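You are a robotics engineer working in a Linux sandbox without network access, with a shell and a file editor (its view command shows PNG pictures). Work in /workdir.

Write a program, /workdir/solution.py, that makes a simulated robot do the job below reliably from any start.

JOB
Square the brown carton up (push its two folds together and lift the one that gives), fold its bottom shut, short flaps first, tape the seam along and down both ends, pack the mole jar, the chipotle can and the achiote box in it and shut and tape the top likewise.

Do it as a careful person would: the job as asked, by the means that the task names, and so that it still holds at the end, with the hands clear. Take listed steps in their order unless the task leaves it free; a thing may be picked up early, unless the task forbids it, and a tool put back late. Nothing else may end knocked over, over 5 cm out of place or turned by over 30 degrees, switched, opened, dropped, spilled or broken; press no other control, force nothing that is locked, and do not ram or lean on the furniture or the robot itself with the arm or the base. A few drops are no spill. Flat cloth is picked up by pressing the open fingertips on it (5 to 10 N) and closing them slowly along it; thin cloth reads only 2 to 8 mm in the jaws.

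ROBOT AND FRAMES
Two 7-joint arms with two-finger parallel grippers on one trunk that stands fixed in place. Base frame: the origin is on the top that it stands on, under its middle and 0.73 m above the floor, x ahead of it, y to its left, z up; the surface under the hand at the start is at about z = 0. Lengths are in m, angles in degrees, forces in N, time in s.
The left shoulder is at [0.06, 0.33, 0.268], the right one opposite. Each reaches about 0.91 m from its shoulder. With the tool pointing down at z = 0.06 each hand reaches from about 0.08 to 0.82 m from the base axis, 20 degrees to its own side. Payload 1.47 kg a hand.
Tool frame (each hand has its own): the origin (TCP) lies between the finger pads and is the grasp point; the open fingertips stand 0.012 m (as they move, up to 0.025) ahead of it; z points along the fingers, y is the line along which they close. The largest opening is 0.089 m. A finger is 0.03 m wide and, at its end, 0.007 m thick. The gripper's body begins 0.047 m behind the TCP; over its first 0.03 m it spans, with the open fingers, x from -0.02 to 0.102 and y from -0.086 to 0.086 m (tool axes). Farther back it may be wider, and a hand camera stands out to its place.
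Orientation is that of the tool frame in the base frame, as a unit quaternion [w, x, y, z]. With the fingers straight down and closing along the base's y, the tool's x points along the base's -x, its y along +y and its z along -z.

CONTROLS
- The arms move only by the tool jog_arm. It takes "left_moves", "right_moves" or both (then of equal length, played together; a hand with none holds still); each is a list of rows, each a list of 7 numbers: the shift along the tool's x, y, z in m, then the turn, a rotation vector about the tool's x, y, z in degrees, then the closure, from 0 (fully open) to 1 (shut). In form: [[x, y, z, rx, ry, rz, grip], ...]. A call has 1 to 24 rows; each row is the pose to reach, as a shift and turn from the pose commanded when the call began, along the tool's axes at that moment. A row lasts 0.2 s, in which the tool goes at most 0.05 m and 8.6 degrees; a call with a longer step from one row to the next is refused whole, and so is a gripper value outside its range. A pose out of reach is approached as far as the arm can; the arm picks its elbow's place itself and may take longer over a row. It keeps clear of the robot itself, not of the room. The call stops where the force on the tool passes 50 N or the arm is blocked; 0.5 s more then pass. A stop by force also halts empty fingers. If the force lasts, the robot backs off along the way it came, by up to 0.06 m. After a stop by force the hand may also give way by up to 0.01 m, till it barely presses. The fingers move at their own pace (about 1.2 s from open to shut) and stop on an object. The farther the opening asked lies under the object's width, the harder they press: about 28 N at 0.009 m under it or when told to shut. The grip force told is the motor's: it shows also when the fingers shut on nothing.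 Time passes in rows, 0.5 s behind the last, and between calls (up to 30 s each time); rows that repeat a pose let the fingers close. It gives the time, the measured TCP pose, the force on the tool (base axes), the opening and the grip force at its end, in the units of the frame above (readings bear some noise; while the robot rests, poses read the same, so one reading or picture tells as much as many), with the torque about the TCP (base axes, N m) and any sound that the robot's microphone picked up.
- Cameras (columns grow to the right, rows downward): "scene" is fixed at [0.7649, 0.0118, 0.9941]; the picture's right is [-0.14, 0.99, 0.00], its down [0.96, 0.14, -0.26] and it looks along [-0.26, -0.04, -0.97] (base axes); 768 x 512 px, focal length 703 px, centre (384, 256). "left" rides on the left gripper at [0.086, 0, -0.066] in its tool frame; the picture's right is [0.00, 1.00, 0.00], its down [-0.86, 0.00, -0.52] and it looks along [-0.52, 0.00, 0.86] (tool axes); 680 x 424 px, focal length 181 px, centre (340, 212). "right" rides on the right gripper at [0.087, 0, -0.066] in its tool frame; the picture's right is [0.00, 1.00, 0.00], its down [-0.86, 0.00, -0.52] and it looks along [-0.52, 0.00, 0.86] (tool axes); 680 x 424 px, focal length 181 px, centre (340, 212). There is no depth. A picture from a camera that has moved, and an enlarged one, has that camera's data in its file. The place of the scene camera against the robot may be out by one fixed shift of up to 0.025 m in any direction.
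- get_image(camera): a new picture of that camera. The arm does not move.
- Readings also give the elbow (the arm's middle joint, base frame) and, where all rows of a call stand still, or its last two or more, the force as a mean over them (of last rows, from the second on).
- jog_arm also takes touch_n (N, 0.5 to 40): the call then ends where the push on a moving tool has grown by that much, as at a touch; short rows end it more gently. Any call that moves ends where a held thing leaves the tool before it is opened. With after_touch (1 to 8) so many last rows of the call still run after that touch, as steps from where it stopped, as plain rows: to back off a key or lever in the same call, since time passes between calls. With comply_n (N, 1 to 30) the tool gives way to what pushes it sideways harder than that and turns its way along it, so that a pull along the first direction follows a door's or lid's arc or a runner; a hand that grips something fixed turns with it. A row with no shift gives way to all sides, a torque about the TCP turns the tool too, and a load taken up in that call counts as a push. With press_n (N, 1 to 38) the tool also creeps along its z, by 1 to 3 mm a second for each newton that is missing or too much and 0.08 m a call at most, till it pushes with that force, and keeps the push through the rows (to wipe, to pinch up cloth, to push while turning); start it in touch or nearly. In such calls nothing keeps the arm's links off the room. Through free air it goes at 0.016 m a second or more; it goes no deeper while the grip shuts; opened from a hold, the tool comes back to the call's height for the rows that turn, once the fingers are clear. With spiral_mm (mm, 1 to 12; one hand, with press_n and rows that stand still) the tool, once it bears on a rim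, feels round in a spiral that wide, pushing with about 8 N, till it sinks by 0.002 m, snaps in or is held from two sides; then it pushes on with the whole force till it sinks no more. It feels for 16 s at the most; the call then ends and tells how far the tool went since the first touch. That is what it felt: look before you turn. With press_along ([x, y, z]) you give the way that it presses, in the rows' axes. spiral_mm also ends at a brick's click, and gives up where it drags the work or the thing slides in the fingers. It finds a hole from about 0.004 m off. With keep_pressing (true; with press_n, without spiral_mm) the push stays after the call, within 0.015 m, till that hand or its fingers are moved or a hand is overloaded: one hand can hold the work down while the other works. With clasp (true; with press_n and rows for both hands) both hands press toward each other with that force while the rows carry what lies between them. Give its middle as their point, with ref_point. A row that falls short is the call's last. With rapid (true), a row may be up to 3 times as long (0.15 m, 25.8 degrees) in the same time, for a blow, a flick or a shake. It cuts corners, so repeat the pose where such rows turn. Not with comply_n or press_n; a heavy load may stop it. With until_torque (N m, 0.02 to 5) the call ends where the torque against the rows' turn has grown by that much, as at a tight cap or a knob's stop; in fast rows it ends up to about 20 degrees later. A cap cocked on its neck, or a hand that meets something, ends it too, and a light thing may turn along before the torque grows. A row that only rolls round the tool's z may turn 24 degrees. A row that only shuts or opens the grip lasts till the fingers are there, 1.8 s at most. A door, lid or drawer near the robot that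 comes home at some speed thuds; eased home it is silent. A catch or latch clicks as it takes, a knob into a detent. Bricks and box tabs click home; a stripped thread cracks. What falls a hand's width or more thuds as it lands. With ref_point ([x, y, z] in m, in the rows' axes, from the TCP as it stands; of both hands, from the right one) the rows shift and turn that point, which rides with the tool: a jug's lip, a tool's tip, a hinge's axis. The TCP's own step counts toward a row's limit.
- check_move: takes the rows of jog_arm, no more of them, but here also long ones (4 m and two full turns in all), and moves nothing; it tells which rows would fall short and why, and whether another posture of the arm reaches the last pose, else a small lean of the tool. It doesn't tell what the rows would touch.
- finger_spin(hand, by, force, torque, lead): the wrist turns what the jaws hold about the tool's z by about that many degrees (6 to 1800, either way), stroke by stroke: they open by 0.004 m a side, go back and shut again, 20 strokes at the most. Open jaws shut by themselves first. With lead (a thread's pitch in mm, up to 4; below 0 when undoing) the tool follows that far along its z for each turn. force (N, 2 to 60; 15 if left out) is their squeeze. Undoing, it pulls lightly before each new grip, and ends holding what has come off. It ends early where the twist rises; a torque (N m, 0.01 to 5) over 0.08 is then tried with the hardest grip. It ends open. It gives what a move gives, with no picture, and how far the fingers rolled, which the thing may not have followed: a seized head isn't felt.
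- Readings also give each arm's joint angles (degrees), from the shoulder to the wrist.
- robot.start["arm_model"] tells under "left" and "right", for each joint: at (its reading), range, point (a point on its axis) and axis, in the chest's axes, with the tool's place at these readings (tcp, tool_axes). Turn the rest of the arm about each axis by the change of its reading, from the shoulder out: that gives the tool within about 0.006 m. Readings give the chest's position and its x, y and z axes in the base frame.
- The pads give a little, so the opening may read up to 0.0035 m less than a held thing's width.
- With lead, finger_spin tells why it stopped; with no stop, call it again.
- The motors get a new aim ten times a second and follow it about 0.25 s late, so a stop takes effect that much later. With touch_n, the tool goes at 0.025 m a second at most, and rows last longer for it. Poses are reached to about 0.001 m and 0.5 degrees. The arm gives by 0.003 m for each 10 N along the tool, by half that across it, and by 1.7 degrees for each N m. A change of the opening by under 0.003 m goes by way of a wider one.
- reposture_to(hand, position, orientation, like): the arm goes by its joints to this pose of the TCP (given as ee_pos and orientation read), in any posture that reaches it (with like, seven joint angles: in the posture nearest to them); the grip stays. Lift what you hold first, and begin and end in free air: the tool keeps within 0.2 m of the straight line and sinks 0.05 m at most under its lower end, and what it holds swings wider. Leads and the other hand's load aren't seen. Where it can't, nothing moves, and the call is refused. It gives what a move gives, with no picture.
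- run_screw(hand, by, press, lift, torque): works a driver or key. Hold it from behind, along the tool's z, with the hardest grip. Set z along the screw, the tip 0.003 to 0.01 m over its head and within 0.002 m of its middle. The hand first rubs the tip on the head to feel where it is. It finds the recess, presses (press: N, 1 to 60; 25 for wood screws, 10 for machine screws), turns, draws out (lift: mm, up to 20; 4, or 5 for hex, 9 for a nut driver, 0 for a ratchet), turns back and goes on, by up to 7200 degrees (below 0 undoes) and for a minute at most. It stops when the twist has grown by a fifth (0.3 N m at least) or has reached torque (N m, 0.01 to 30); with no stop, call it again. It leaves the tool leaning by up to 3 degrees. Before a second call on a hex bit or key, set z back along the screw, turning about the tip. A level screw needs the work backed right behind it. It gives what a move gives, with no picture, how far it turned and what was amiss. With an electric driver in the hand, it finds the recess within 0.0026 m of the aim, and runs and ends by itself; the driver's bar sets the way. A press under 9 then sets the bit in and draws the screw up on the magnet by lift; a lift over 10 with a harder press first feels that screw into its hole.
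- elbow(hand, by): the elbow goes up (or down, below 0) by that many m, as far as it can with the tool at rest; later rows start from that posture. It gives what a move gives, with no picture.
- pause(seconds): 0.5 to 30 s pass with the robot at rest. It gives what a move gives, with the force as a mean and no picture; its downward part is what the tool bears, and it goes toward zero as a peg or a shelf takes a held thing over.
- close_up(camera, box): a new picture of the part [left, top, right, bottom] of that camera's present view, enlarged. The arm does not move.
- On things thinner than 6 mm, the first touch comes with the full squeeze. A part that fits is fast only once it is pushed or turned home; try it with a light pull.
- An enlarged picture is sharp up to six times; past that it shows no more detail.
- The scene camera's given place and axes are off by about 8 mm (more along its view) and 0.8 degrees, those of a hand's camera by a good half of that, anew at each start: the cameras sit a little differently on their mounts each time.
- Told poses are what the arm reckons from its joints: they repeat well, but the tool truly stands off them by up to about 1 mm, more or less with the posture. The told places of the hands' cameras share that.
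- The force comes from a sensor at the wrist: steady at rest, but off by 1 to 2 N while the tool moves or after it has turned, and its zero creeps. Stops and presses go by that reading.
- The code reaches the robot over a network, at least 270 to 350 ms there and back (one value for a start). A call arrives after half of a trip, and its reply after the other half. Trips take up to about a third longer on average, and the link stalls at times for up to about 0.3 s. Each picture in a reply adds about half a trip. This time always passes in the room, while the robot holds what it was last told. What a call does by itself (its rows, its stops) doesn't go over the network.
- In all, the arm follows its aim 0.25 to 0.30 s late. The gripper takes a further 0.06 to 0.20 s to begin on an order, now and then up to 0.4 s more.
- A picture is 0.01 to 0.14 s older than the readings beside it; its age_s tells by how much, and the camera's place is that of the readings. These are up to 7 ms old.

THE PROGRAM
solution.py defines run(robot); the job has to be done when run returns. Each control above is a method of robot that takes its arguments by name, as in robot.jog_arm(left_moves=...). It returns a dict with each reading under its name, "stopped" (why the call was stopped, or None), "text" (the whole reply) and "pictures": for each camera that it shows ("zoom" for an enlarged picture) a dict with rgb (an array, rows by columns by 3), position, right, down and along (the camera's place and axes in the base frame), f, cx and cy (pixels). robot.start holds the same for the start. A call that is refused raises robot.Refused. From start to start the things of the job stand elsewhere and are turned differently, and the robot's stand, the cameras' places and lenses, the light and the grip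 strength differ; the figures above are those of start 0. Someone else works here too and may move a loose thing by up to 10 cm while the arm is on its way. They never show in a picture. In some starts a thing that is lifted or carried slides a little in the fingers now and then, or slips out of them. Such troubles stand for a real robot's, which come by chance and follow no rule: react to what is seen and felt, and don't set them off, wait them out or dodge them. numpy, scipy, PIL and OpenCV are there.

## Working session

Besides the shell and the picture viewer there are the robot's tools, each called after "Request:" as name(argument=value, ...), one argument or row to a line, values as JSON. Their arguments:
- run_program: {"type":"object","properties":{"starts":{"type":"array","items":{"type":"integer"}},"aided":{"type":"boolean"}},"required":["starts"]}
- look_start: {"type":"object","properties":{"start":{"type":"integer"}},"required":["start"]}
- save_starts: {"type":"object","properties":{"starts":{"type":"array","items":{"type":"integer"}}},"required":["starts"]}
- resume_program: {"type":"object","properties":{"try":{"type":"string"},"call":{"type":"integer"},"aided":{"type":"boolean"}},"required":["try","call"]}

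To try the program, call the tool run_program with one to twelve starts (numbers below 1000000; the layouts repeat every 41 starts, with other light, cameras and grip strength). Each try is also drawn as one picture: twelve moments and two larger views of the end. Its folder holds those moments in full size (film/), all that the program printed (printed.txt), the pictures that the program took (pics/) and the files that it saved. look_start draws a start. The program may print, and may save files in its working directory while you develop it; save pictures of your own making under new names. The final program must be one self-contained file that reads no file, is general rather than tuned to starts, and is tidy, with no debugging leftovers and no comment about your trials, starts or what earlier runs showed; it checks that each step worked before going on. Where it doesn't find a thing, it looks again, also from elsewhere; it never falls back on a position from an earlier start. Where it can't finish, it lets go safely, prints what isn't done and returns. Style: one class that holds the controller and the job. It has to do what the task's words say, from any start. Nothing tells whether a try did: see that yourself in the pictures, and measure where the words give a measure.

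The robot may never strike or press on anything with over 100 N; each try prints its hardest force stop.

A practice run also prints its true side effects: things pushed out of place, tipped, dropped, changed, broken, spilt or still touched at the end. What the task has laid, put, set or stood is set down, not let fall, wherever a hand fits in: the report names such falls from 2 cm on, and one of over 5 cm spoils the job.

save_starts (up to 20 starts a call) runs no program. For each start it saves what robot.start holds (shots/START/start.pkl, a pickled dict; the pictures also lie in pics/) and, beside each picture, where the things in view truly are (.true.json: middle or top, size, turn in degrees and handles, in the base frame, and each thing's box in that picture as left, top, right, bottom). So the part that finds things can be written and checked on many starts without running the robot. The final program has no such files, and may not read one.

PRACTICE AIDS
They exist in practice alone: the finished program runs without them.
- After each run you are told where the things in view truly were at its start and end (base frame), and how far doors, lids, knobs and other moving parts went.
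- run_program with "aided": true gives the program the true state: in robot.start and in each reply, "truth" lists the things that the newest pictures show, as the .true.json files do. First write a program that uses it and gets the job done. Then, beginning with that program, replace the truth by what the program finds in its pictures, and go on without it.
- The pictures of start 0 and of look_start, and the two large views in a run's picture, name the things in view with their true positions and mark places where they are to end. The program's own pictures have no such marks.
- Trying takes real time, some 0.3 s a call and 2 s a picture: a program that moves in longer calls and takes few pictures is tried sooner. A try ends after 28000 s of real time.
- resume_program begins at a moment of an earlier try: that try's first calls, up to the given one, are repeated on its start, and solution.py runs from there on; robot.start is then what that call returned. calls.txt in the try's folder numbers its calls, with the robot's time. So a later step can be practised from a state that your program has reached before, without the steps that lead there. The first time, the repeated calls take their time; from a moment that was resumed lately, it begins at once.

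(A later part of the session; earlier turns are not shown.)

View /tmp/m.png

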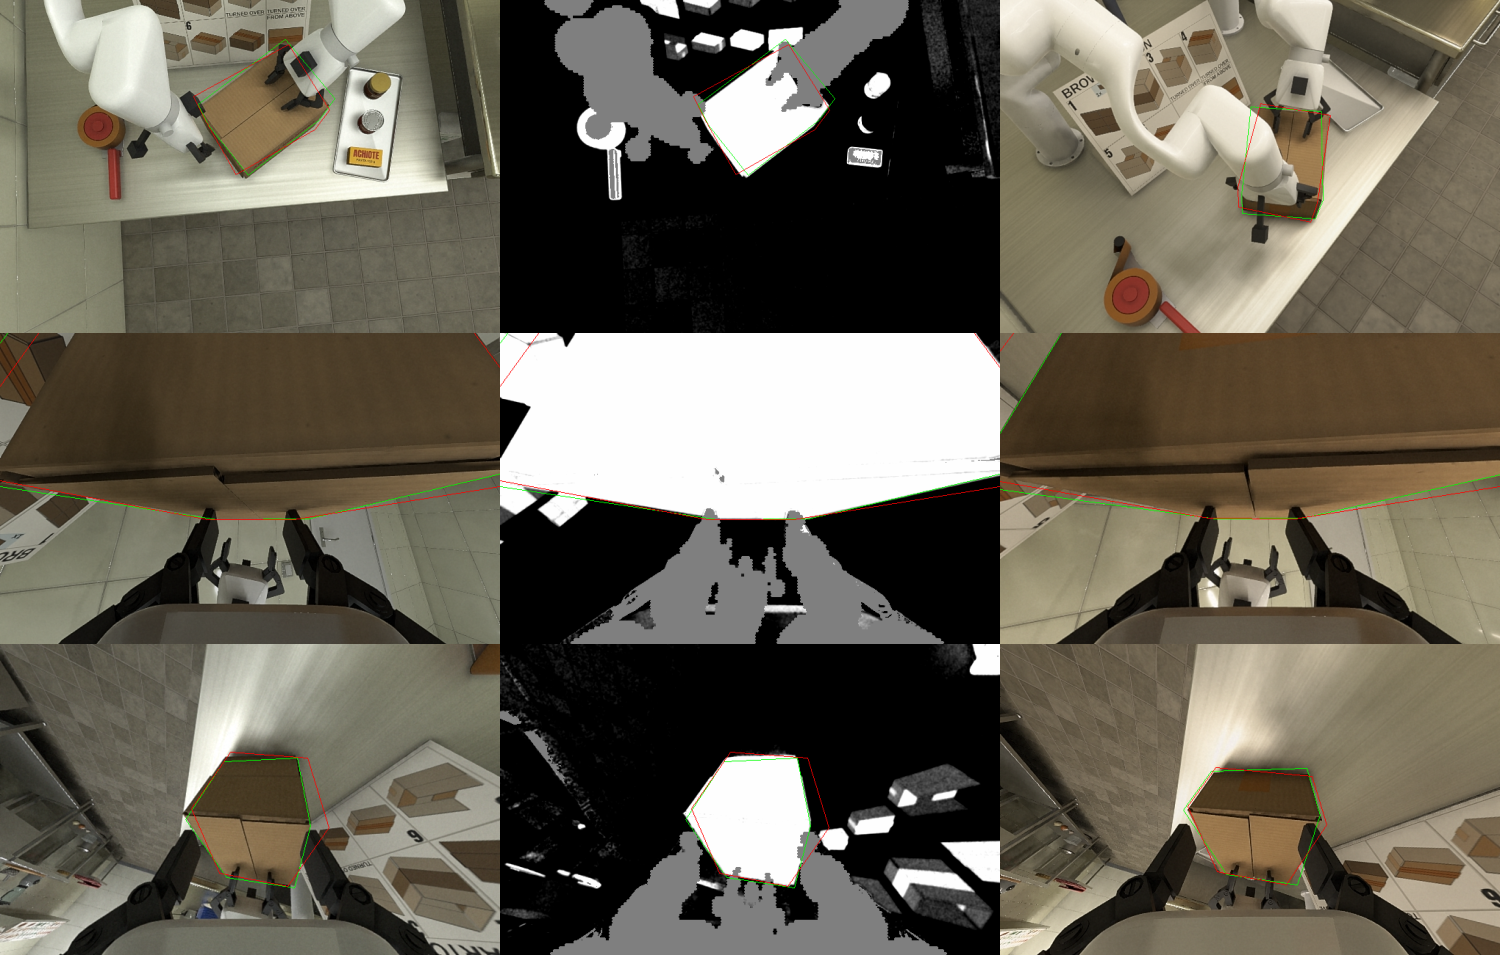

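```bash
cd /workdir; cp -r src src_041; cat dev/ed.py; sed -n 1,80p dev/dry.py; python3 - <<'E'
import sys; sys.path.insert(0,'dev')
from ed import *
sub('b_sight','''    "tall": [(slab(2 * END, 2 * FLANK, 0, TALL), "brown", 1)],
''','''    "tall": [(slab(2 * END, 2 * FLANK, 0, TALL), "brown", 1)],
    "open": [(np.array([*(SLEEVE - (2 * TUBE - TALL) * UP).clip((-1, -1, 0)), slab(LONG, SHORT, 0, 0.072)]), "brown", 1)],
''','''    return sum(view.camera.trust * weight * view.cover''','''    return sum(view.trust * weight * view.cover''',
'''        self.camera, self.place = camera, np.array(picture["position"])''','''        self.camera, self.trust, self.place = camera, camera.trust, np.array(picture["position"])''')
sub('d_find','''        if name == "carton" and self.upright and self.form == "tall":
            return [*SLEEVE.clip(None, (1, 1, TALL)), slab(LONG, SHORT, 0, 0.072)]
''','''        if name == "carton" and self.form == "open":
            return SHAPES["open"][0][0]
''','''        if name == "carton":
            slant =''','''        if name == "carton":
            bulk = [block((*pose[:2], self.size()[2] / 2), rot(UP, pose[2]), self.size())]
            for view in views:  # from close by, a flap that stands a little askew would count for too much
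                view.trust *= np.clip(gap_to_blocks(view.place[None], 0, bulk) / float(os.environ.get('D',.2)), 0.05, 1) ** float(os.environ.get('P',1))
            slant =''')
sub('e_job','''"lying": (0.14, 16)}.get(self.form, (0.075, 28) if self.upright else (0.155, 16))''','''"lying": (0.14, 16), "open": (0.075, 28), "tall": (0.155, 16)}[self.form]''')
sub('f_pack','''partial(self.tip_over, 2, "tall")''','''partial(self.tip_over, 2, "open")''')
sub('a_geom','import re\n','import os\nimport re\n')
E
export OMP_NUM_THREADS=1; sed -i "s/    if t is None: return/    if t is None or d.form=='lying': return/" dev/cartest.py; for c in "0.2 0" "0.2 1" "0.3 1" "0.15 2" "0.25 2"; do set -- $c; echo $c; D=$1 P=$2 python3 dev/cartest.py '041*' '039*' | tail -1; done
```

```text
def sub(p,*pairs):
    p='/workdir/src/'+p if '/' not in p else p; s=open(p).read()
    for a,b in zip(pairs[::2],pairs[1::2]):
        assert s.count(a)==1,(p,s.count(a),a)
        s=s.replace(a,b)
    open(p,'w').write(s)
def cut(p,a,b,new):
    p='/workdir/src/'+p if '/' not in p else p; s=open(p).read(); i=s.index(a); j=s.index(b,i) if b else len(s); open(p,'w').write(s[:i]+new+s[j:])
"""Dry run of all steps in the kinematic mock: python3 dev/dry.py START [first last]; sensor checks are ignored."""
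import os; os.environ['OMP_NUM_THREADS']=os.environ['OPENBLAS_NUM_THREADS']='1'
import sys,glob,re,time,os,pickle,traceback,numpy as np
sys.path.insert(0,'/workdir/dev'); sys.path.insert(0,'/workdir')
from mock import Mock
np.set_printoptions(precision=3, suppress=True, linewidth=160)
def load():
    src=''
    for f in sorted(glob.glob('/workdir/src/*.py')):
        s=open(f).read()
        if os.path.basename(f)[0]>='e':
            s=s.replace('raise Trouble(','(')
            s=''.join(l for l in s.splitlines(True) if '# DEV' not in l or 'DRY' in l)
        src+=s
    ns={}; f='/tmp/dry_src_%d.py'%(os.getpid()%50); open(f,'w').write(src); exec(compile(src,f,'exec'),ns); return ns
def true(ns,s):
    import tab
    vec,rot,UP=ns['vec'],ns['rot'],ns['UP']; T=tab.truth(s); o={}
    i=T['brown carton inside']; o['carton']=vec(*(i['top']+rot(UP,i['yaw']-90)@vec(-.045,.085,0))[:2],i['yaw'])
    t=T['carton leaflet']; o['leaflet']=vec(*(t['centre']+rot(UP,t['yaw']-90)@vec(.096,0,0))[:2],t['yaw']-90)
    if 'red tape gun' in T: g=T['red tape gun']; o['tape gun']=vec(*(g['centre']+rot(UP,g['yaw'])@vec(-.092,-.017,0))[:2],g['yaw'])
    if 'aluminum tray' in T: g=T['aluminum tray']; o['tray']=vec(*g['centre'][:2],g['yaw']+90)
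    for n in ns['GOODS']:
        if n in T: o[n]=vec(*T[n]['centre'][:2],T[n]['yaw'])
    o.setdefault('tape gun',vec(.5,-.47,180))
    j,c,b=ns['GOODS']; o.setdefault(c,o.get('tray',vec(.4,.3,0)))
    if j not in o: o[j]=2*o[c]-o[b]
    if b not in o: o[b]=vec(*(2*o[c]-o[j])[:2],o['tray'][2]+90)
    return o
def make(start):
    ns=load()
    class Dry(ns['Packer']):
        def report(s,*a): pass
        def show(s,*a): pass
        def survey(s):
            if os.environ.get('SEE'): return ns['Packer'].survey(s)
            for n,p in true(ns,start).items(): s.note(n,p)
            s.fence(); s.table_end=s.pose['carton'][0]+.04; s.stand_back()
        def find(s,name,cameras=None): return []
        def press(s,*a,**k): return True
        def check_strip(s,*a,**k): return True
        def seen_inside(s,name): return np.zeros(3)
        def check_held(s): pass
        def handle_in_hand(s): return np.ones(3,bool)
        def squeeze(s): s.sq=getattr(s,'sq',0)+5; return s.sq
        def force(s,h): return np.array([0,0,10.*s.holding_down*(h=='left')])
        def width(s,h): return 0
    d=Dry(Mock(ns,start)); return ns,d
def one(a):
    import io,contextlib
    start,last=a; ns,d=make(start); T=time.process_time(); out=''
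    for k,(text,f) in enumerate(d.steps()[:last+1]):
        buf=io.StringIO(); bad=False
        with contextlib.redirect_stdout(buf):
            try: f()
            except ns['Trouble'] as e: print('TROUBLE',e,[x.name for x in traceback.extract_tb(e.__traceback__)][1:]); bad=True
        if buf.getvalue(): out+='\n   [%d] '%k+buf.getvalue().strip().replace('\n','; ')
        if k==3: spot=d.pose['carton'][:2]; out+=' spot %s'%spot
        if bad: break
    return re.sub(r'(?<=\d)\.(?=[ \]])','',re.sub(r'(?<=\S) +',' ','%d: cpu %.0f'%(start,time.process_time()-T)+out))
if __name__=='__main__':
    from multiprocessing import Pool
    last=int(sys.argv[2]) if len(sys.argv)>2 else 99
    starts=range(41) if sys.argv[1]=='all' else [int(a) for a in sys.argv[1].split(',')]
    for o in Pool(2).imap(one,[(s,last) for s in starts]): print(o,flush=True)
0.2 0
all [2.247 2.76  1.476]
0.2 1
all [2.247 2.76  1.476]
0.3 1
all [2.247 2.76  1.476]
0.15 2
all [2.247 2.76  1.476]
0.25 2
all [2.247 2.76  1.476]Traceback (most recent call last):
  File "<stdin>", line 3, in <module>
  File "/workdir/dev/ed.py", line 2, in sub
    p='/workdir/src/'+p if '/' not in p else p; s=open(p).read()
                                                  ~~~~^^^
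FileNotFoundError: [Errno 2] No such file or directory: '/workdir/src/b_sight'
```

```bash
cd /workdir; sed -i "s#p='/workdir/src/'+p if '/' not in p else p#p='/workdir/src/'+p.replace('.py','')+'.py' if '/' not in p else p#" dev/ed.py; python3 - <<'E'
import sys; sys.path.insert(0,'dev')
from ed import *
sub('b_sight','''    "tall": [(slab(2 * END, 2 * FLANK, 0, TALL), "brown", 1)],
''','''    "tall": [(slab(2 * END, 2 * FLANK, 0, TALL), "brown", 1)],
    "open": [(np.array([*(SLEEVE - (2 * TUBE - TALL) * UP).clip((-1, -1, 0)), slab(LONG, SHORT, 0, 0.072)]), "brown", 1)],
''','''    return sum(view.camera.trust * weight * view.cover''','''    return sum(view.trust * weight * view.cover''',
'''        self.camera, self.place = camera, np.array(picture["position"])''','''        self.camera, self.trust, self.place = camera, camera.trust, np.array(picture["position"])''')
sub('d_find','''        if name == "carton" and self.upright and self.form == "tall":
            return [*SLEEVE.clip(None, (1, 1, TALL)), slab(LONG, SHORT, 0, 0.072)]
''','''        if name == "carton" and self.form == "open":
            return SHAPES["open"][0][0]
''','''        if name == "carton":
            slant =''','''        if name == "carton":
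            bulk = [block((*pose[:2], self.size()[2] / 2), rot(UP, pose[2]), self.size())]
            for view in views:  # from close by, a flap that stands a little askew would count for too much
                view.trust *= np.clip(gap_to_blocks(view.place[None], 0, bulk) / float(os.environ.get('D',.2)), 0.05, 1) ** float(os.environ.get('P',1))
            slant =''')
sub('e_job','''"lying": (0.14, 16)}.get(self.form, (0.075, 28) if self.upright else (0.155, 16))''','''"lying": (0.14, 16), "open": (0.075, 28), "tall": (0.155, 16)}[self.form]''')
sub('f_pack','''partial(self.tip_over, 2, "tall")''','''partial(self.tip_over, 2, "open")''')
sub('a_geom','import re\n','import os\nimport re\n')
E
export OMP_NUM_THREADS=1; for c in "0.2 0" "0.2 1" "0.3 1" "0.15 2" "0.25 2"; do set -- $c; echo $c; D=$1 P=$2 python3 dev/cartest.py '041*' '039*' | tail -1; done
```

```text
0.2 0
all [1.983 2.057 1.107]
0.2 1
all [1.662 1.7   0.986]
0.3 1
all [1.538 1.529 0.854]
0.15 2
all [1.553 1.673 0.922]
0.25 2
all [1.342 1.352 0.731]
```

```bash
cd /workdir; export OMP_NUM_THREADS=1; for c in "0.4 1" "0.32 2" "0.4 2" "0.25 3"; do set -- $c; echo $c; D=$1 P=$2 python3 dev/cartest.py '041*' '039*' | tail -1; done;  D=0.3 P=2 python3 dev/cartest.py '041*' '039*'
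```

```text
0.4 1
all [1.454 1.406 0.771]
0.32 2
all [1.297 1.244 0.659]
0.4 2
all [1.284 1.228 0.644]
0.25 3
all [1.282 1.285 0.675]
 1 lying tube  n 8 mean  0.4  0.1 -0.2 rms  0.8  0.4  0.4 qmin 0.93 | worst 041_start9 35: 2 0 0.1
 2 lying tube  n 8 mean -0.0  0.4 -0.1 rms  0.6  0.8  0.4 qmin 0.87 | worst 039_start2 43: -1 1 -0.6
 2 tube        n 5 mean -0.1  0.6  0.2 rms  0.7  1.0  0.5 qmin 0.80 | worst 041_start4 68: -1 2 -0.3
 3 tube        n 5 mean -0.6  0.3 -0.6 rms  1.1  1.2  1.0 qmin 0.83 | worst 041_start5 78: -1 -1 -2.0
 4 tall trough n 8 mean -0.1  0.4 -0.1 rms  1.0  1.0  0.4 qmin 0.66 | worst 039_start1 97: -2 1 -0.8
 4 tube        n 8 mean -0.7  0.4 -0.3 rms  1.5  0.8  0.5 qmin 0.81 | worst 039_start2 79: -4 1 0.3
 5 tall trough n 8 mean  0.5  0.1 -0.5 rms  1.7  1.3  0.8 qmin 0.78 | worst 039_start1 113: -3 3 -1.7
 6 tall        n17 mean  0.5 -0.1  0.1 rms  1.4  0.9  0.7 qmin 0.87 | worst 041_start9 128: 4 -0 0.4
 7 tall        n24 mean -0.6 -0.2 -0.0 rms  1.2  0.9  0.6 qmin 0.76 | worst 041_start9 225: -0 -3 1.0
 8 tall        n15 mean  0.2 -0.4  0.1 rms  1.8  1.0  0.7 qmin 0.83 | worst 039_start2 260: -3 1 0.7
 9 tall        n12 mean -0.5 -0.2 -0.4 rms  1.3  1.2  0.8 qmin 0.78 | worst 041_start4 309: -2 2 -1.2
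10 open        n 4 mean  0.3  1.9  0.2 rms  0.6  2.7  0.9 qmin 0.82 | worst 041_start4 343: 0 5 0.9
11 open        n15 mean -0.1  2.1  0.3 rms  1.2  2.7  0.8 qmin 0.84 | worst 041_start9 351: 1 4 2.3
12 open        n14 mean  0.3  0.6 -0.2 rms  0.7  0.8  0.6 qmin 0.82 | worst 039_start1 357: -1 1 -0.8
13 open        n13 mean  0.4  1.6 -0.7 rms  1.5  1.9  1.0 qmin 0.83 | worst 039_start2 375: 3 2 -1.8
14 open        n10 mean  0.0  1.1 -0.5 rms  1.1  1.3  0.8 qmin 0.78 | worst 039_start2 396: 3 2 -0.8
15 low trough  n 5 mean -0.9  0.8  0.2 rms  1.2  1.1  0.4 qmin 0.87 | worst 039_start1 438: -2 2 -0.3
15 open        n 5 mean -0.5  0.7 -0.2 rms  1.1  0.9  0.6 qmin 0.81 | worst 039_start1 424: -0 2 -0.6
16 low trough  n 5 mean -0.1  0.4 -0.1 rms  1.0  1.0  0.2 qmin 0.87 | worst 041_start4 471: -2 1 -0.3
17 low         n11 mean -1.2  0.5  0.3 rms  1.8  1.0  0.5 qmin 0.84 | worst 039_start2 461: -4 0 0.9
18 low         n15 mean -0.7 -0.3 -0.3 rms  1.1  0.9  0.6 qmin 0.72 | worst 039_start2 546: -2 -1 -1.2
19 low         n 9 mean -0.4  0.4 -0.2 rms  1.9  0.9  0.5 qmin 0.83 | worst 041_start4 639: -3 1 0.6
all [1.297 1.261 0.662]
```

```bash
cd /workdir; python3 - <<'E'
import sys; sys.path.insert(0,'dev')
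from ed import *
sub('a_geom','import os\n','')
sub('d_find',''' / float(os.environ.get('D',.2)), 0.05, 1) ** float(os.environ.get('P',1))''',''' / 0.35, 0.05, 1) ** 2''')
sub('b_sight','"carton": 0.75','"carton": 0.55','"achiote box": (0.03, -0.037, 0)','"achiote box": (0.03, 0, 0)',
 '"achiote box": [(.017, 0, .013, .028), (.057, 0, .013, .028)]','"achiote box": [(-.02, 0, .013, .028), (.02, 0, .013, .028)]')
cut('e_job','    def handle_in_hand','    def roller_at','''    def handle_width(self):
        """How wide the gun's red handle looks to the hand that holds it; this changes if it tilts in the fingers."""
        picture = self.robot.get_image(camera="right")["pictures"]["right"]
        view = View(picture, self.cameras["right"], np.zeros((0, 3)), np.zeros(0))
        place, axes = self.measured("right")
        u, v = view.project(place + axes @ vec(0.07, 0, -0.009))[0].astype(int)
        return (view.colour("red")[v - 15:v + 15, u - 80:u + 80] > -0.5).sum(1).mean()

    def take_gun(self):
        """Brings the gun to the start of a strip, and makes sure that it still lies in the fingers as it was gripped."""
        self.take("right", "tape gun", self.gun_grasp)
        gripped = self.handle_width()
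        self.shift("right", 0.1 * UP, step=0.012)
        self.reach(self.strip_way(self.pose["carton"]))
        print("handle %.1f %.1f" % (gripped, self.handle_width()))  # DEV
        if abs(self.handle_width() - gripped) > 0.09 * gripped:
            raise Trouble("the tape gun has slid in the fingers")

''')
sub('e_job','''(wall - 0.008, -0.046 if''','''(wall - 0.011, -0.046 if''',
'''        self.move(steps[1:2], step=0.015)
        self.call("pause", seconds=0.5)
        rest, self.sounds = self.force("right"), []
        for _ in range(2):
            self.roll(0.018 * UP, along, 4.5, rest, 0.002, 0.04)
        self.press("right", along, 4.5, rest, 0.002, 0.01)
''','''        self.call("pause", seconds=0.5)
        rest, self.sounds = self.force("right"), []
        self.move(steps[1:2], step=0.015)
        for most in (0.04, 0.006):
            self.roll(0.018 * UP, along, 4.5, rest, 0.002, most)
        self.press("right", along, 4.5, rest, 0.002, 0.006)
''')
cut('f_pack','    @staticmethod\n    def berth','    def pick','''    @staticmethod
    def berth(name, pose):
        """Where a thing is to stand, and the side for the hand's camera.

        The three stand in a row across the middle, where the short flaps pass them when they are creased."""
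        middle, along, across = axes_of(pose, left=True)
        side = {"mole jar": 1, "chipotle can": -1}.get(name)
        return (middle + 0.054 * side * across, -side * across) if side else (middle + 0.009 * along, -along)

''')
cut('f_pack','    def stow_way','    def set_down','''    def stow_way(self, name, pose, _=None, play=0):
        """The way down into the carton. The box ends short of its berth, where the fingers have room beside it."""
        point, out = self.berth(name, pose)
        lean, track = GRASPS[name][2], [(0.215, -0.04, 0), (0.026, -0.04, 0)]
        if lean:
            track = (0.215, 0.018, 15 * (name == "mole jar")), (0.125, 0.014, 2), (0.085, 0.014, 2), (0.068, 0.003, lean), (0.026, 0, lean)
        return [{"left": self.goods_grasp(name, point + off * out + rise * UP, out, play, tilt)} for rise, off, tilt in track]

''')
cut('f_pack','    def seen_inside','    # ------------------------------------------------------------- the job','''    def seen_inside(self, name):
        """How far from its berth a thing's top is seen in the carton."""
        views, top = self.find("carton")[1:2], SHAPES[name][-1:]
        point, out = self.berth(name, self.pose["carton"])
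        if name == "achiote box":
            views[0].hide(drum(0.032, 0.07, 0.074, self.berth("mole jar", self.pose["carton"])[0]))
        pose = search(views, top, *around((*point[:2], heading(out)), 0.045, 0.015))
        self.report(name, pose, quality(views, top, pose)); print("berth", pose[:2] - point[:2])  # DEV
        if quality(views, top, pose) < 0.45:
            raise Trouble(f"the {name} is not to be seen in the carton")
        return vec(*pose[:2], 0) - point

    def slide_box(self, off):
        """Slides the achiote box between the jar and the can, with the fingertips on its top."""
        point, out = self.berth("achiote box", self.pose["carton"])
        self.go("left", poke(point + off + 0.22 * UP, out, 0))
        self.come_down({"left": poke(point + off + 0.044 * UP, out, 0)})
        if self.press("left", -UP, 4, self.force("left"), 0.001, 0.016):
            self.shift("left", -off, step=0.004)
        self.shift("left", 0.03 * UP, step=0.01)
        self.go("left", poke(point + 0.22 * UP, out, 0))
        self.move(self.stow_way("achiote box", self.pose["carton"], play=0.04)[:1])

    def set_anew(self, name, off):
        """Grips the jar or the can where it stands in the carton and moves it to its berth."""
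        steps = self.stow_way(name, self.pose["carton"] + off, play=0.014)
        for step in [*steps, {"left": moved(steps[-1]["left"], -0.024 * UP)}]:
            self.come_down(step)
        self.grip("left", 1.0)
        self.held["left"] = name
        self.move(self.stow_way(name, self.pose["carton"])[-1:], step=0.004, touch_n=6)
        self.set_down(name)

    def pack(self, name):
        way = partial(self.stow_way, name)
        if name in self.pose:
            self.set_for(PACKING, *((partial(self.stow_way, other), [None]) for other in GOODS if other in self.pose))
            self.pick(name)
            steps = self.approach("carton", way)[0]
            try:
                if not self.move(steps[1:], step=0.008, turn=3, touch_n=4):
                    self.show("blocked")  # DEV
                    raise Trouble(f"the {name} does not go in")
                self.set_down(name)
            finally:
                if "left" not in self.held:
                    self.things.pop(name, None)
                    del self.pose[name]
        else:
            self.reach(way(self.pose["carton"], play=0.03)[:1])
        for _ in range(4):
            off = self.seen_inside(name)
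            if norm(off) < 0.009:
                return
            if name == "achiote box":
                self.slide_box(off)
            else:
                self.set_anew(name, off)
        raise Trouble(f"the {name} does not stay in its place in the carton")

''')
sub('/workdir/dev/dry.py','def handle_in_hand(s): return np.ones(3,bool)','def handle_width(s): return 70.')
sub('/workdir/dev/harness.py',"s.__dict__.update(d)","s.__dict__.update(d)\n            if s.upright and s.form == 'tall': s.form = 'open'")
E
./go.sh 13 13 041_start9
```

```text
(no output)
```

Request:
resume_program(
  try="041_start9",
  call=408,
  aided=true,
)

```text
start 9: the program ran to its end; ended at 881 s after 80 calls; force stops 0; side effects: none; picture: runs/042_start9/film.png
truly, at the start (base frame, m): mole jar middle [0.426, 0.257, 0.038], turned 85.0 degrees; brown carton inside top [0.603, -0.244, 0.089], turned 86.0 degrees; chipotle can middle [0.518, 0.232, 0.027], turned 67.0 degrees; achiote box middle [0.61, 0.207, 0.019], turned 79.0 degrees; carton leaflet middle [0.22, -0.125, 0.133], turned 90.0 degrees; brown carton back top flap middle [0.476, -0.066, 0.012], turned to 0.0 degrees (shut 90.0, open 0.0); brown carton front top flap middle [0.464, -0.235, 0.002], turned to 0.0 degrees (shut 90.0, open 0.0); brown carton left top flap middle [0.466, -0.27, 0.009], turned to 0.0 degrees (shut 90.0, open 0.0); aluminum tray middle [0.518, 0.232, 0.007], turned 75.0 degrees; brown carton back wall middle [0.569, -0.072, 0.012], turned to 178.0 degrees (shut 90.0, open 0.0); brown carton left wall middle [0.556, -0.276, 0.009], turned to 2.0 degrees (shut 90.0, open 0.0)
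truly, at the end (base frame, m): brown carton middle [0.553, -0.088, 0.052], turned -89.0 degrees; mole jar middle [0.524, -0.09, 0.038], turned 70.0 degrees; brown carton inside top [0.466, -0.089, 0.008], turned -89.0 degrees; chipotle can middle [0.411, -0.092, 0.027], turned 65.0 degrees; achiote box middle [0.465, -0.074, 0.021], turned 89.0 degrees; brown carton right top flap middle [0.468, -0.213, 0.142], turned to 1.4 degrees (shut 90.0, open 0.0); brown carton left top flap middle [0.465, 0.029, 0.142], turned to 1.0 degrees (shut 90.0, open 0.0); brown carton right wall middle [0.468, -0.214, 0.053], turned to 88.1 degrees (shut 90.0, open 0.0); brown carton front top flap middle [0.554, -0.088, 0.146], turned to -0.5 degrees (shut 90.0, open 0.0); brown carton back top flap middle [0.381, -0.096, 0.146], turned to 1.2 degrees (shut 90.0, open 0.0); brown carton right bottom flap middle [0.466, -0.171, 0.006], turned to 89.7 degrees (shut 90.0, open 0.0); brown carton left wall middle [0.465, 0.03, 0.053], turned to 88.1 degrees (shut 90.0, open 0.0); brown carton back wall middle [0.38, -0.096, 0.053], turned to 91.9 degrees (shut 90.0, open 0.0); brown carton left bottom flap middle [0.467, -0.013, 0.006], turned to 89.7 degrees (shut 90.0, open 0.0); red tape gun middle [0.51, -0.467, 0.029], turned -179.0 degrees; brown carton front bottom flap middle [0.51, -0.089, 0.002], turned to 89.9 degrees (shut 90.0, open 0.0)
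truly, parts that move: brown carton back top flap turns from 90 (shut) to 0 (open) degrees: 0 at the start, -1.8 to 1.7 on the way, 1.2 at the end; brown carton front top flap turns from 90 (shut) to 0 (open) degrees: 0 at the start, -0.5 to 2.1 on the way, -0.5 at the end; brown carton left top flap turns from 90 (shut) to 0 (open) degrees: 0 at the start, 0 to 1 on the way, 1 at the end; brown carton back wall turns from 90 (shut) to 0 (open) degrees: 178 at the start, 45 to 178 on the way, 91.9 at the end; brown carton left wall turns from 90 (shut) to 0 (open) degrees: 2 at the start, 2 to 135.1 on the way, 88.1 at the end; brown carton left bottom flap turns from 90 (shut) to 0 (open) degrees: 0 at the start, 0 to 149.6 on the way, 89.7 at the end; brown carton front bottom flap turns from 90 (shut) to 0 (open) degrees: 0 at the start, 0 to 90 on the way, 89.9 at the end; brown carton back bottom flap turns from 90 (shut) to 0 (open) degrees: 0 at the start, 0 to 90.3 on the way, 89.9 at the end
[13] call 419: the achiote box has slipped from the fingers (approach>reach>glide>go>move>check_held)
[13] call 429: a hand has come down on something (pick>take>come_down)
[13] call 437: a hand has come down on something (pick>take>come_down)
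last step 14
```

```bash
cd /workdir; cat runs/042_start9/out.txt; python3 - <<'E'
import sys; sys.path.insert(0,'dev')
from lib import *
L=readlog('runs/042_start9')
for k,(c,a,r) in enumerate(L):
    T={t['name']:t for t in r.get('truth',[])}; b=T.get('achiote box')
    if 'left_ee_pos' in r and b and k>8: print(k+408,c[:3],r['left_ee_pos'],r['left_gripper_width'],r['left_wrist_force'],(r['stopped'] or '')[28:50],b['centre'],b['yaw'],b['tilt'])
E
```

```text
== 13 pack the achiote box call 408 t=734
 see box 0.610 0.204 259 q0.75 err 0 -3 -0.0
halt in row 8 (left hand): the held thing left the tool; the commanded pose is now the measured o
Trying to pack the achiote box: the achiote box has slipped from the fingers.
TROUBLE 419 approach>reach>glide>go>move>check_held
 see box 0.581 0.160 264 q0.86 err 0 -1 -1.7
 see box 0.582 0.161 265 q0.85 err 1 -0 -0.6
Trying to pack the achiote box: a hand has come down on something.
TROUBLE 429 pick>take>come_down
 see box 0.582 0.161 266 q0.88 err 1 -0 0.2
Trying to pack the achiote box: a hand has come down on something.
TROUBLE 437 pick>take>come_down
 see box 0.582 0.161 267 q0.88 err 1 -0 0.7
 see carton 0.466 -0.090 -90 q0.84 err -1 2 -1.0
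set [-0.    -0.    -0.016] [ 0.   0.  -1.3]
 see carton 0.464 -0.089 -88 q0.83 err -2 3 1.6
 see box 0.467 -0.043 -92 q0.90 err 1 -1 -1.0
berth [0.003 0.037]
 see carton 0.466 -0.090 -90 q0.83 err -1 2 -1.0
 see box 0.465 -0.070 -89 q0.89 err 1 -2 1.9
berth [-0.001  0.011]
 see carton 0.466 -0.090 -90 q0.82 err -1 2 -0.2
 see box 0.465 -0.077 -92 q0.88 err 0 -3 -0.6
berth [-0.     0.004]
== 14 set the carton straight to shut its top call 488 t=880
The carton is packed, and taped shut at the bottom and the top.
417 jog [0.6094, 0.2044, 0.1299] 0.0448 [-0.5, 0.0, -1.2]  [0.61, 0.207, 0.119] 79.0 0
418 jog [0.5505, 0.1025, 0.2256] 0.0 [-0.8, -2.2, 1.6] : the held thing left  [0.581, 0.161, 0.026] 86.0 9
419 pau [0.5515, 0.1052, 0.224] 0.0 [-0.3, 0.0, -0.1]  [0.581, 0.161, 0.026] 86.0 9
420 rep [0.6099, 0.2034, 0.1203] 0.0 [-0.3, -0.2, 0.3]  [0.581, 0.161, 0.026] 86.0 9
421 jog [0.6111, 0.2049, 0.12] 0.0695 [-0.5, -0.3, 0.0]  [0.581, 0.161, 0.026] 86.0 9
424 rep [0.5809, 0.1599, 0.1195] 0.0695 [0.1, -0.6, 0.2]  [0.581, 0.161, 0.026] 86.0 9
425 jog [0.5811, 0.1599, 0.12] 0.0695 [-0.1, 0.0, 0.6]  [0.581, 0.161, 0.026] 86.0 9
428 jog [0.5823, 0.1601, 0.12] 0.0695 [-0.2, -1.0, -0.3]  [0.581, 0.161, 0.026] 86.0 9
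429 jog [0.5829, 0.1604, 0.0323] 0.0699 [-0.5, 0.7, 1.6] : the force on the too [0.581, 0.161, 0.026] 86.0 9
430 jog [0.5824, 0.1603, 0.0821] 0.0695 [0.3, 0.1, -0.2]  [0.581, 0.161, 0.026] 86.0 9
431 jog [0.583, 0.1607, 0.1323] 0.0695 [-0.3, -0.4, -0.3]  [0.581, 0.161, 0.026] 86.0 9
432 rep [0.5827, 0.1609, 0.1199] 0.0695 [0.0, -0.4, -0.2]  [0.581, 0.161, 0.026] 86.0 9
433 jog [0.5813, 0.1602, 0.1198] 0.0695 [0.2, -0.1, -0.2]  [0.581, 0.161, 0.026] 86.0 9
436 jog [0.5814, 0.1602, 0.1198] 0.0695 [-0.1, 0.3, -0.1]  [0.581, 0.161, 0.026] 86.0 9
437 jog [0.5818, 0.1604, 0.0326] 0.0695 [-0.4, -0.5, 0.5] : the force on the too [0.581, 0.161, 0.026] 86.0 9
438 jog [0.5814, 0.1605, 0.0821] 0.0695 [-0.1, 0.3, 0.2]  [0.581, 0.161, 0.026] 86.0 9
439 jog [0.5816, 0.1608, 0.1328] 0.0695 [0.1, 0.0, -0.2]  [0.581, 0.161, 0.026] 86.0 9
440 rep [0.5817, 0.1604, 0.1198] 0.0695 [-0.2, -0.1, 0.3]  [0.581, 0.161, 0.026] 86.0 9
441 jog [0.583, 0.1603, 0.1201] 0.0695 [0.3, 0.0, -0.1]  [0.581, 0.161, 0.026] 86.0 9
444 jog [0.5829, 0.1603, 0.1201] 0.0695 [0.1, -0.2, 0.3]  [0.581, 0.161, 0.026] 86.0 9
445 jog [0.5829, 0.1609, 0.0322] 0.0699 [-0.6, 0.9, 3.3]  [0.581, 0.161, 0.026] 86.0 9
446 jog [0.5842, 0.1592, 0.0371] 0.0452 [-3.4, -0.1, 12.2]  [0.584, 0.159, 0.026] 87.0 9
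447 jog [0.5827, 0.1614, 0.1303] 0.0452 [0.0, 0.5, -2.2]  [0.583, 0.161, 0.12] 87.0 9
448 jog [0.4661, -0.04, 0.2447] 0.0452 [-0.1, 0.1, -1.2]  [0.466, -0.04, 0.234] 91.0 9
452 jog [0.4661, -0.0407, 0.2453] 0.0452 [-0.2, 0.1, -1.3]  [0.466, -0.041, 0.235] 90.0 9
453 jog [0.4662, -0.0407, 0.1507] 0.0452 [0.5, 0.3, -0.9]  [0.466, -0.041, 0.14] 90.0 9
454 jog [0.466, -0.0409, 0.0556] 0.0452 [-0.1, -0.2, -1.4]  [0.466, -0.041, 0.045] 90.0 9
455 jog [0.4659, -0.0411, 0.0397] 0.0452 [0.0, 0.0, -1.3] ): the force on the to [0.466, -0.041, 0.029] 90.0 9
456 jog [0.4663, -0.0402, 0.0397] 0.0543 [-0.2, -0.2, -0.3]  [0.466, -0.042, 0.022] 89.0 0
457 jog [0.4656, -0.0405, 0.2457] 0.0543 [0.0, 0.1, -0.4]  [0.466, -0.042, 0.022] 89.0 0
458 jog [0.4656, -0.0401, 0.265] 0.0885 [0.2, 0.0, -0.3]  [0.466, -0.042, 0.022] 89.0 0
462 jog [0.4667, -0.0426, 0.245] 0.0106 [0.3, 0.0, -0.1]  [0.466, -0.042, 0.022] 89.0 0
463 jog [0.4671, -0.0427, 0.0692] 0.0 [-0.2, -0.3, 0.2]  [0.466, -0.042, 0.022] 89.0 0
464 jog [0.4673, -0.0425, 0.0647] 0.0 [-0.1, -0.1, 0.0]  [0.466, -0.042, 0.022] 89.0 0
465 jog [0.4673, -0.0429, 0.0613] 0.0 [-0.1, 0.1, 2.1]  [0.466, -0.042, 0.022] 89.0 0
466 jog [0.4673, -0.0429, 0.0612] 0.0 [-0.8, 0.9, 4.9]  [0.466, -0.042, 0.022] 89.0 0
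467 jog [0.4673, -0.0429, 0.0612] 0.0 [-1.0, 1.1, 4.9]  [0.466, -0.042, 0.022] 89.0 0
468 jog [0.4673, -0.0429, 0.0613] 0.0 [-0.3, 0.7, 3.3]  [0.466, -0.042, 0.022] 89.0 0
469 jog [0.4673, -0.0429, 0.0612] 0.0 [-0.8, 1.2, 4.8]  [0.466, -0.042, 0.022] 89.0 0
470 jog [0.4649, -0.0792, 0.0605] 0.0 [-0.1, 2.4, 4.6]  [0.464, -0.068, 0.021] 89.0 4
471 jog [0.4641, -0.0797, 0.0889] 0.0 [-0.4, 0.2, 0.1]  [0.464, -0.068, 0.021] 89.0 4
472 jog [0.4634, -0.0798, 0.2453] 0.0 [0.1, 0.1, 0.1]  [0.464, -0.068, 0.021] 89.0 4
473 jog [0.4616, -0.0394, 0.2448] 0.0779 [0.2, 0.3, 0.0]  [0.464, -0.068, 0.021] 89.0 4
477 jog [0.4639, -0.0694, 0.2446] 0.0099 [0.2, -0.2, 0.1]  [0.464, -0.068, 0.021] 89.0 4
478 jog [0.4647, -0.0694, 0.0692] 0.0 [0.1, 0.1, -0.4]  [0.464, -0.068, 0.021] 89.0 4
479 jog [0.4643, -0.0693, 0.0646] 0.0 [0.0, -0.4, -0.1]  [0.464, -0.068, 0.021] 89.0 4
480 jog [0.4648, -0.0695, 0.0611] 0.0 [-0.3, 0.5, 1.2]  [0.464, -0.068, 0.021] 89.0 4
481 jog [0.4648, -0.0695, 0.061] 0.0 [-0.9, 1.4, 3.7]  [0.464, -0.068, 0.021] 89.0 4
482 jog [0.4673, -0.0804, 0.0605] 0.0 [-0.8, 1.9, 4.1]  [0.465, -0.074, 0.021] 89.0 3
483 jog [0.4663, -0.0806, 0.0888] 0.0 [-0.1, -0.1, 0.2]  [0.465, -0.074, 0.021] 89.0 3
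484 jog [0.4651, -0.0804, 0.2443] 0.0 [-0.1, 0.2, -0.9]  [0.465, -0.074, 0.021] 89.0 3
485 jog [0.4657, -0.0407, 0.2448] 0.0752 [-0.3, 0.2, -0.2]  [0.465, -0.074, 0.021] 89.0 3
```

```bash
cd /workdir; python3 - <<'E'
import sys; sys.path.insert(0,'dev')
from ed import *
sub('e_job','''        self.come_down(low)
        self.grip(hand, 1.0)
        if abs(self.width(hand) - WIDTHS[name] + 0.001) > 0.005:
            self.move([low])
''','''        if not self.move([low], step=0.01, touch_n=4):
            if norm(self.aim[hand][0] - low[hand][0]) > 0.008:
                raise Trouble(f"the fingers do not get round the {name}")
            self.shift(hand, 0.007 * UP)
        self.grip(hand, 1.0)
        if abs(self.width(hand) - WIDTHS[name] + 0.001) > 0.005:
            self.grip(hand, low[hand][2])
''')
sub('f_pack','''self.shift("left", -off, step=0.004)''','''self.shift("left", -off - 0.007 * unit(off), step=0.004)''')
E
./go.sh 0 99
```

```text
(no output)
```

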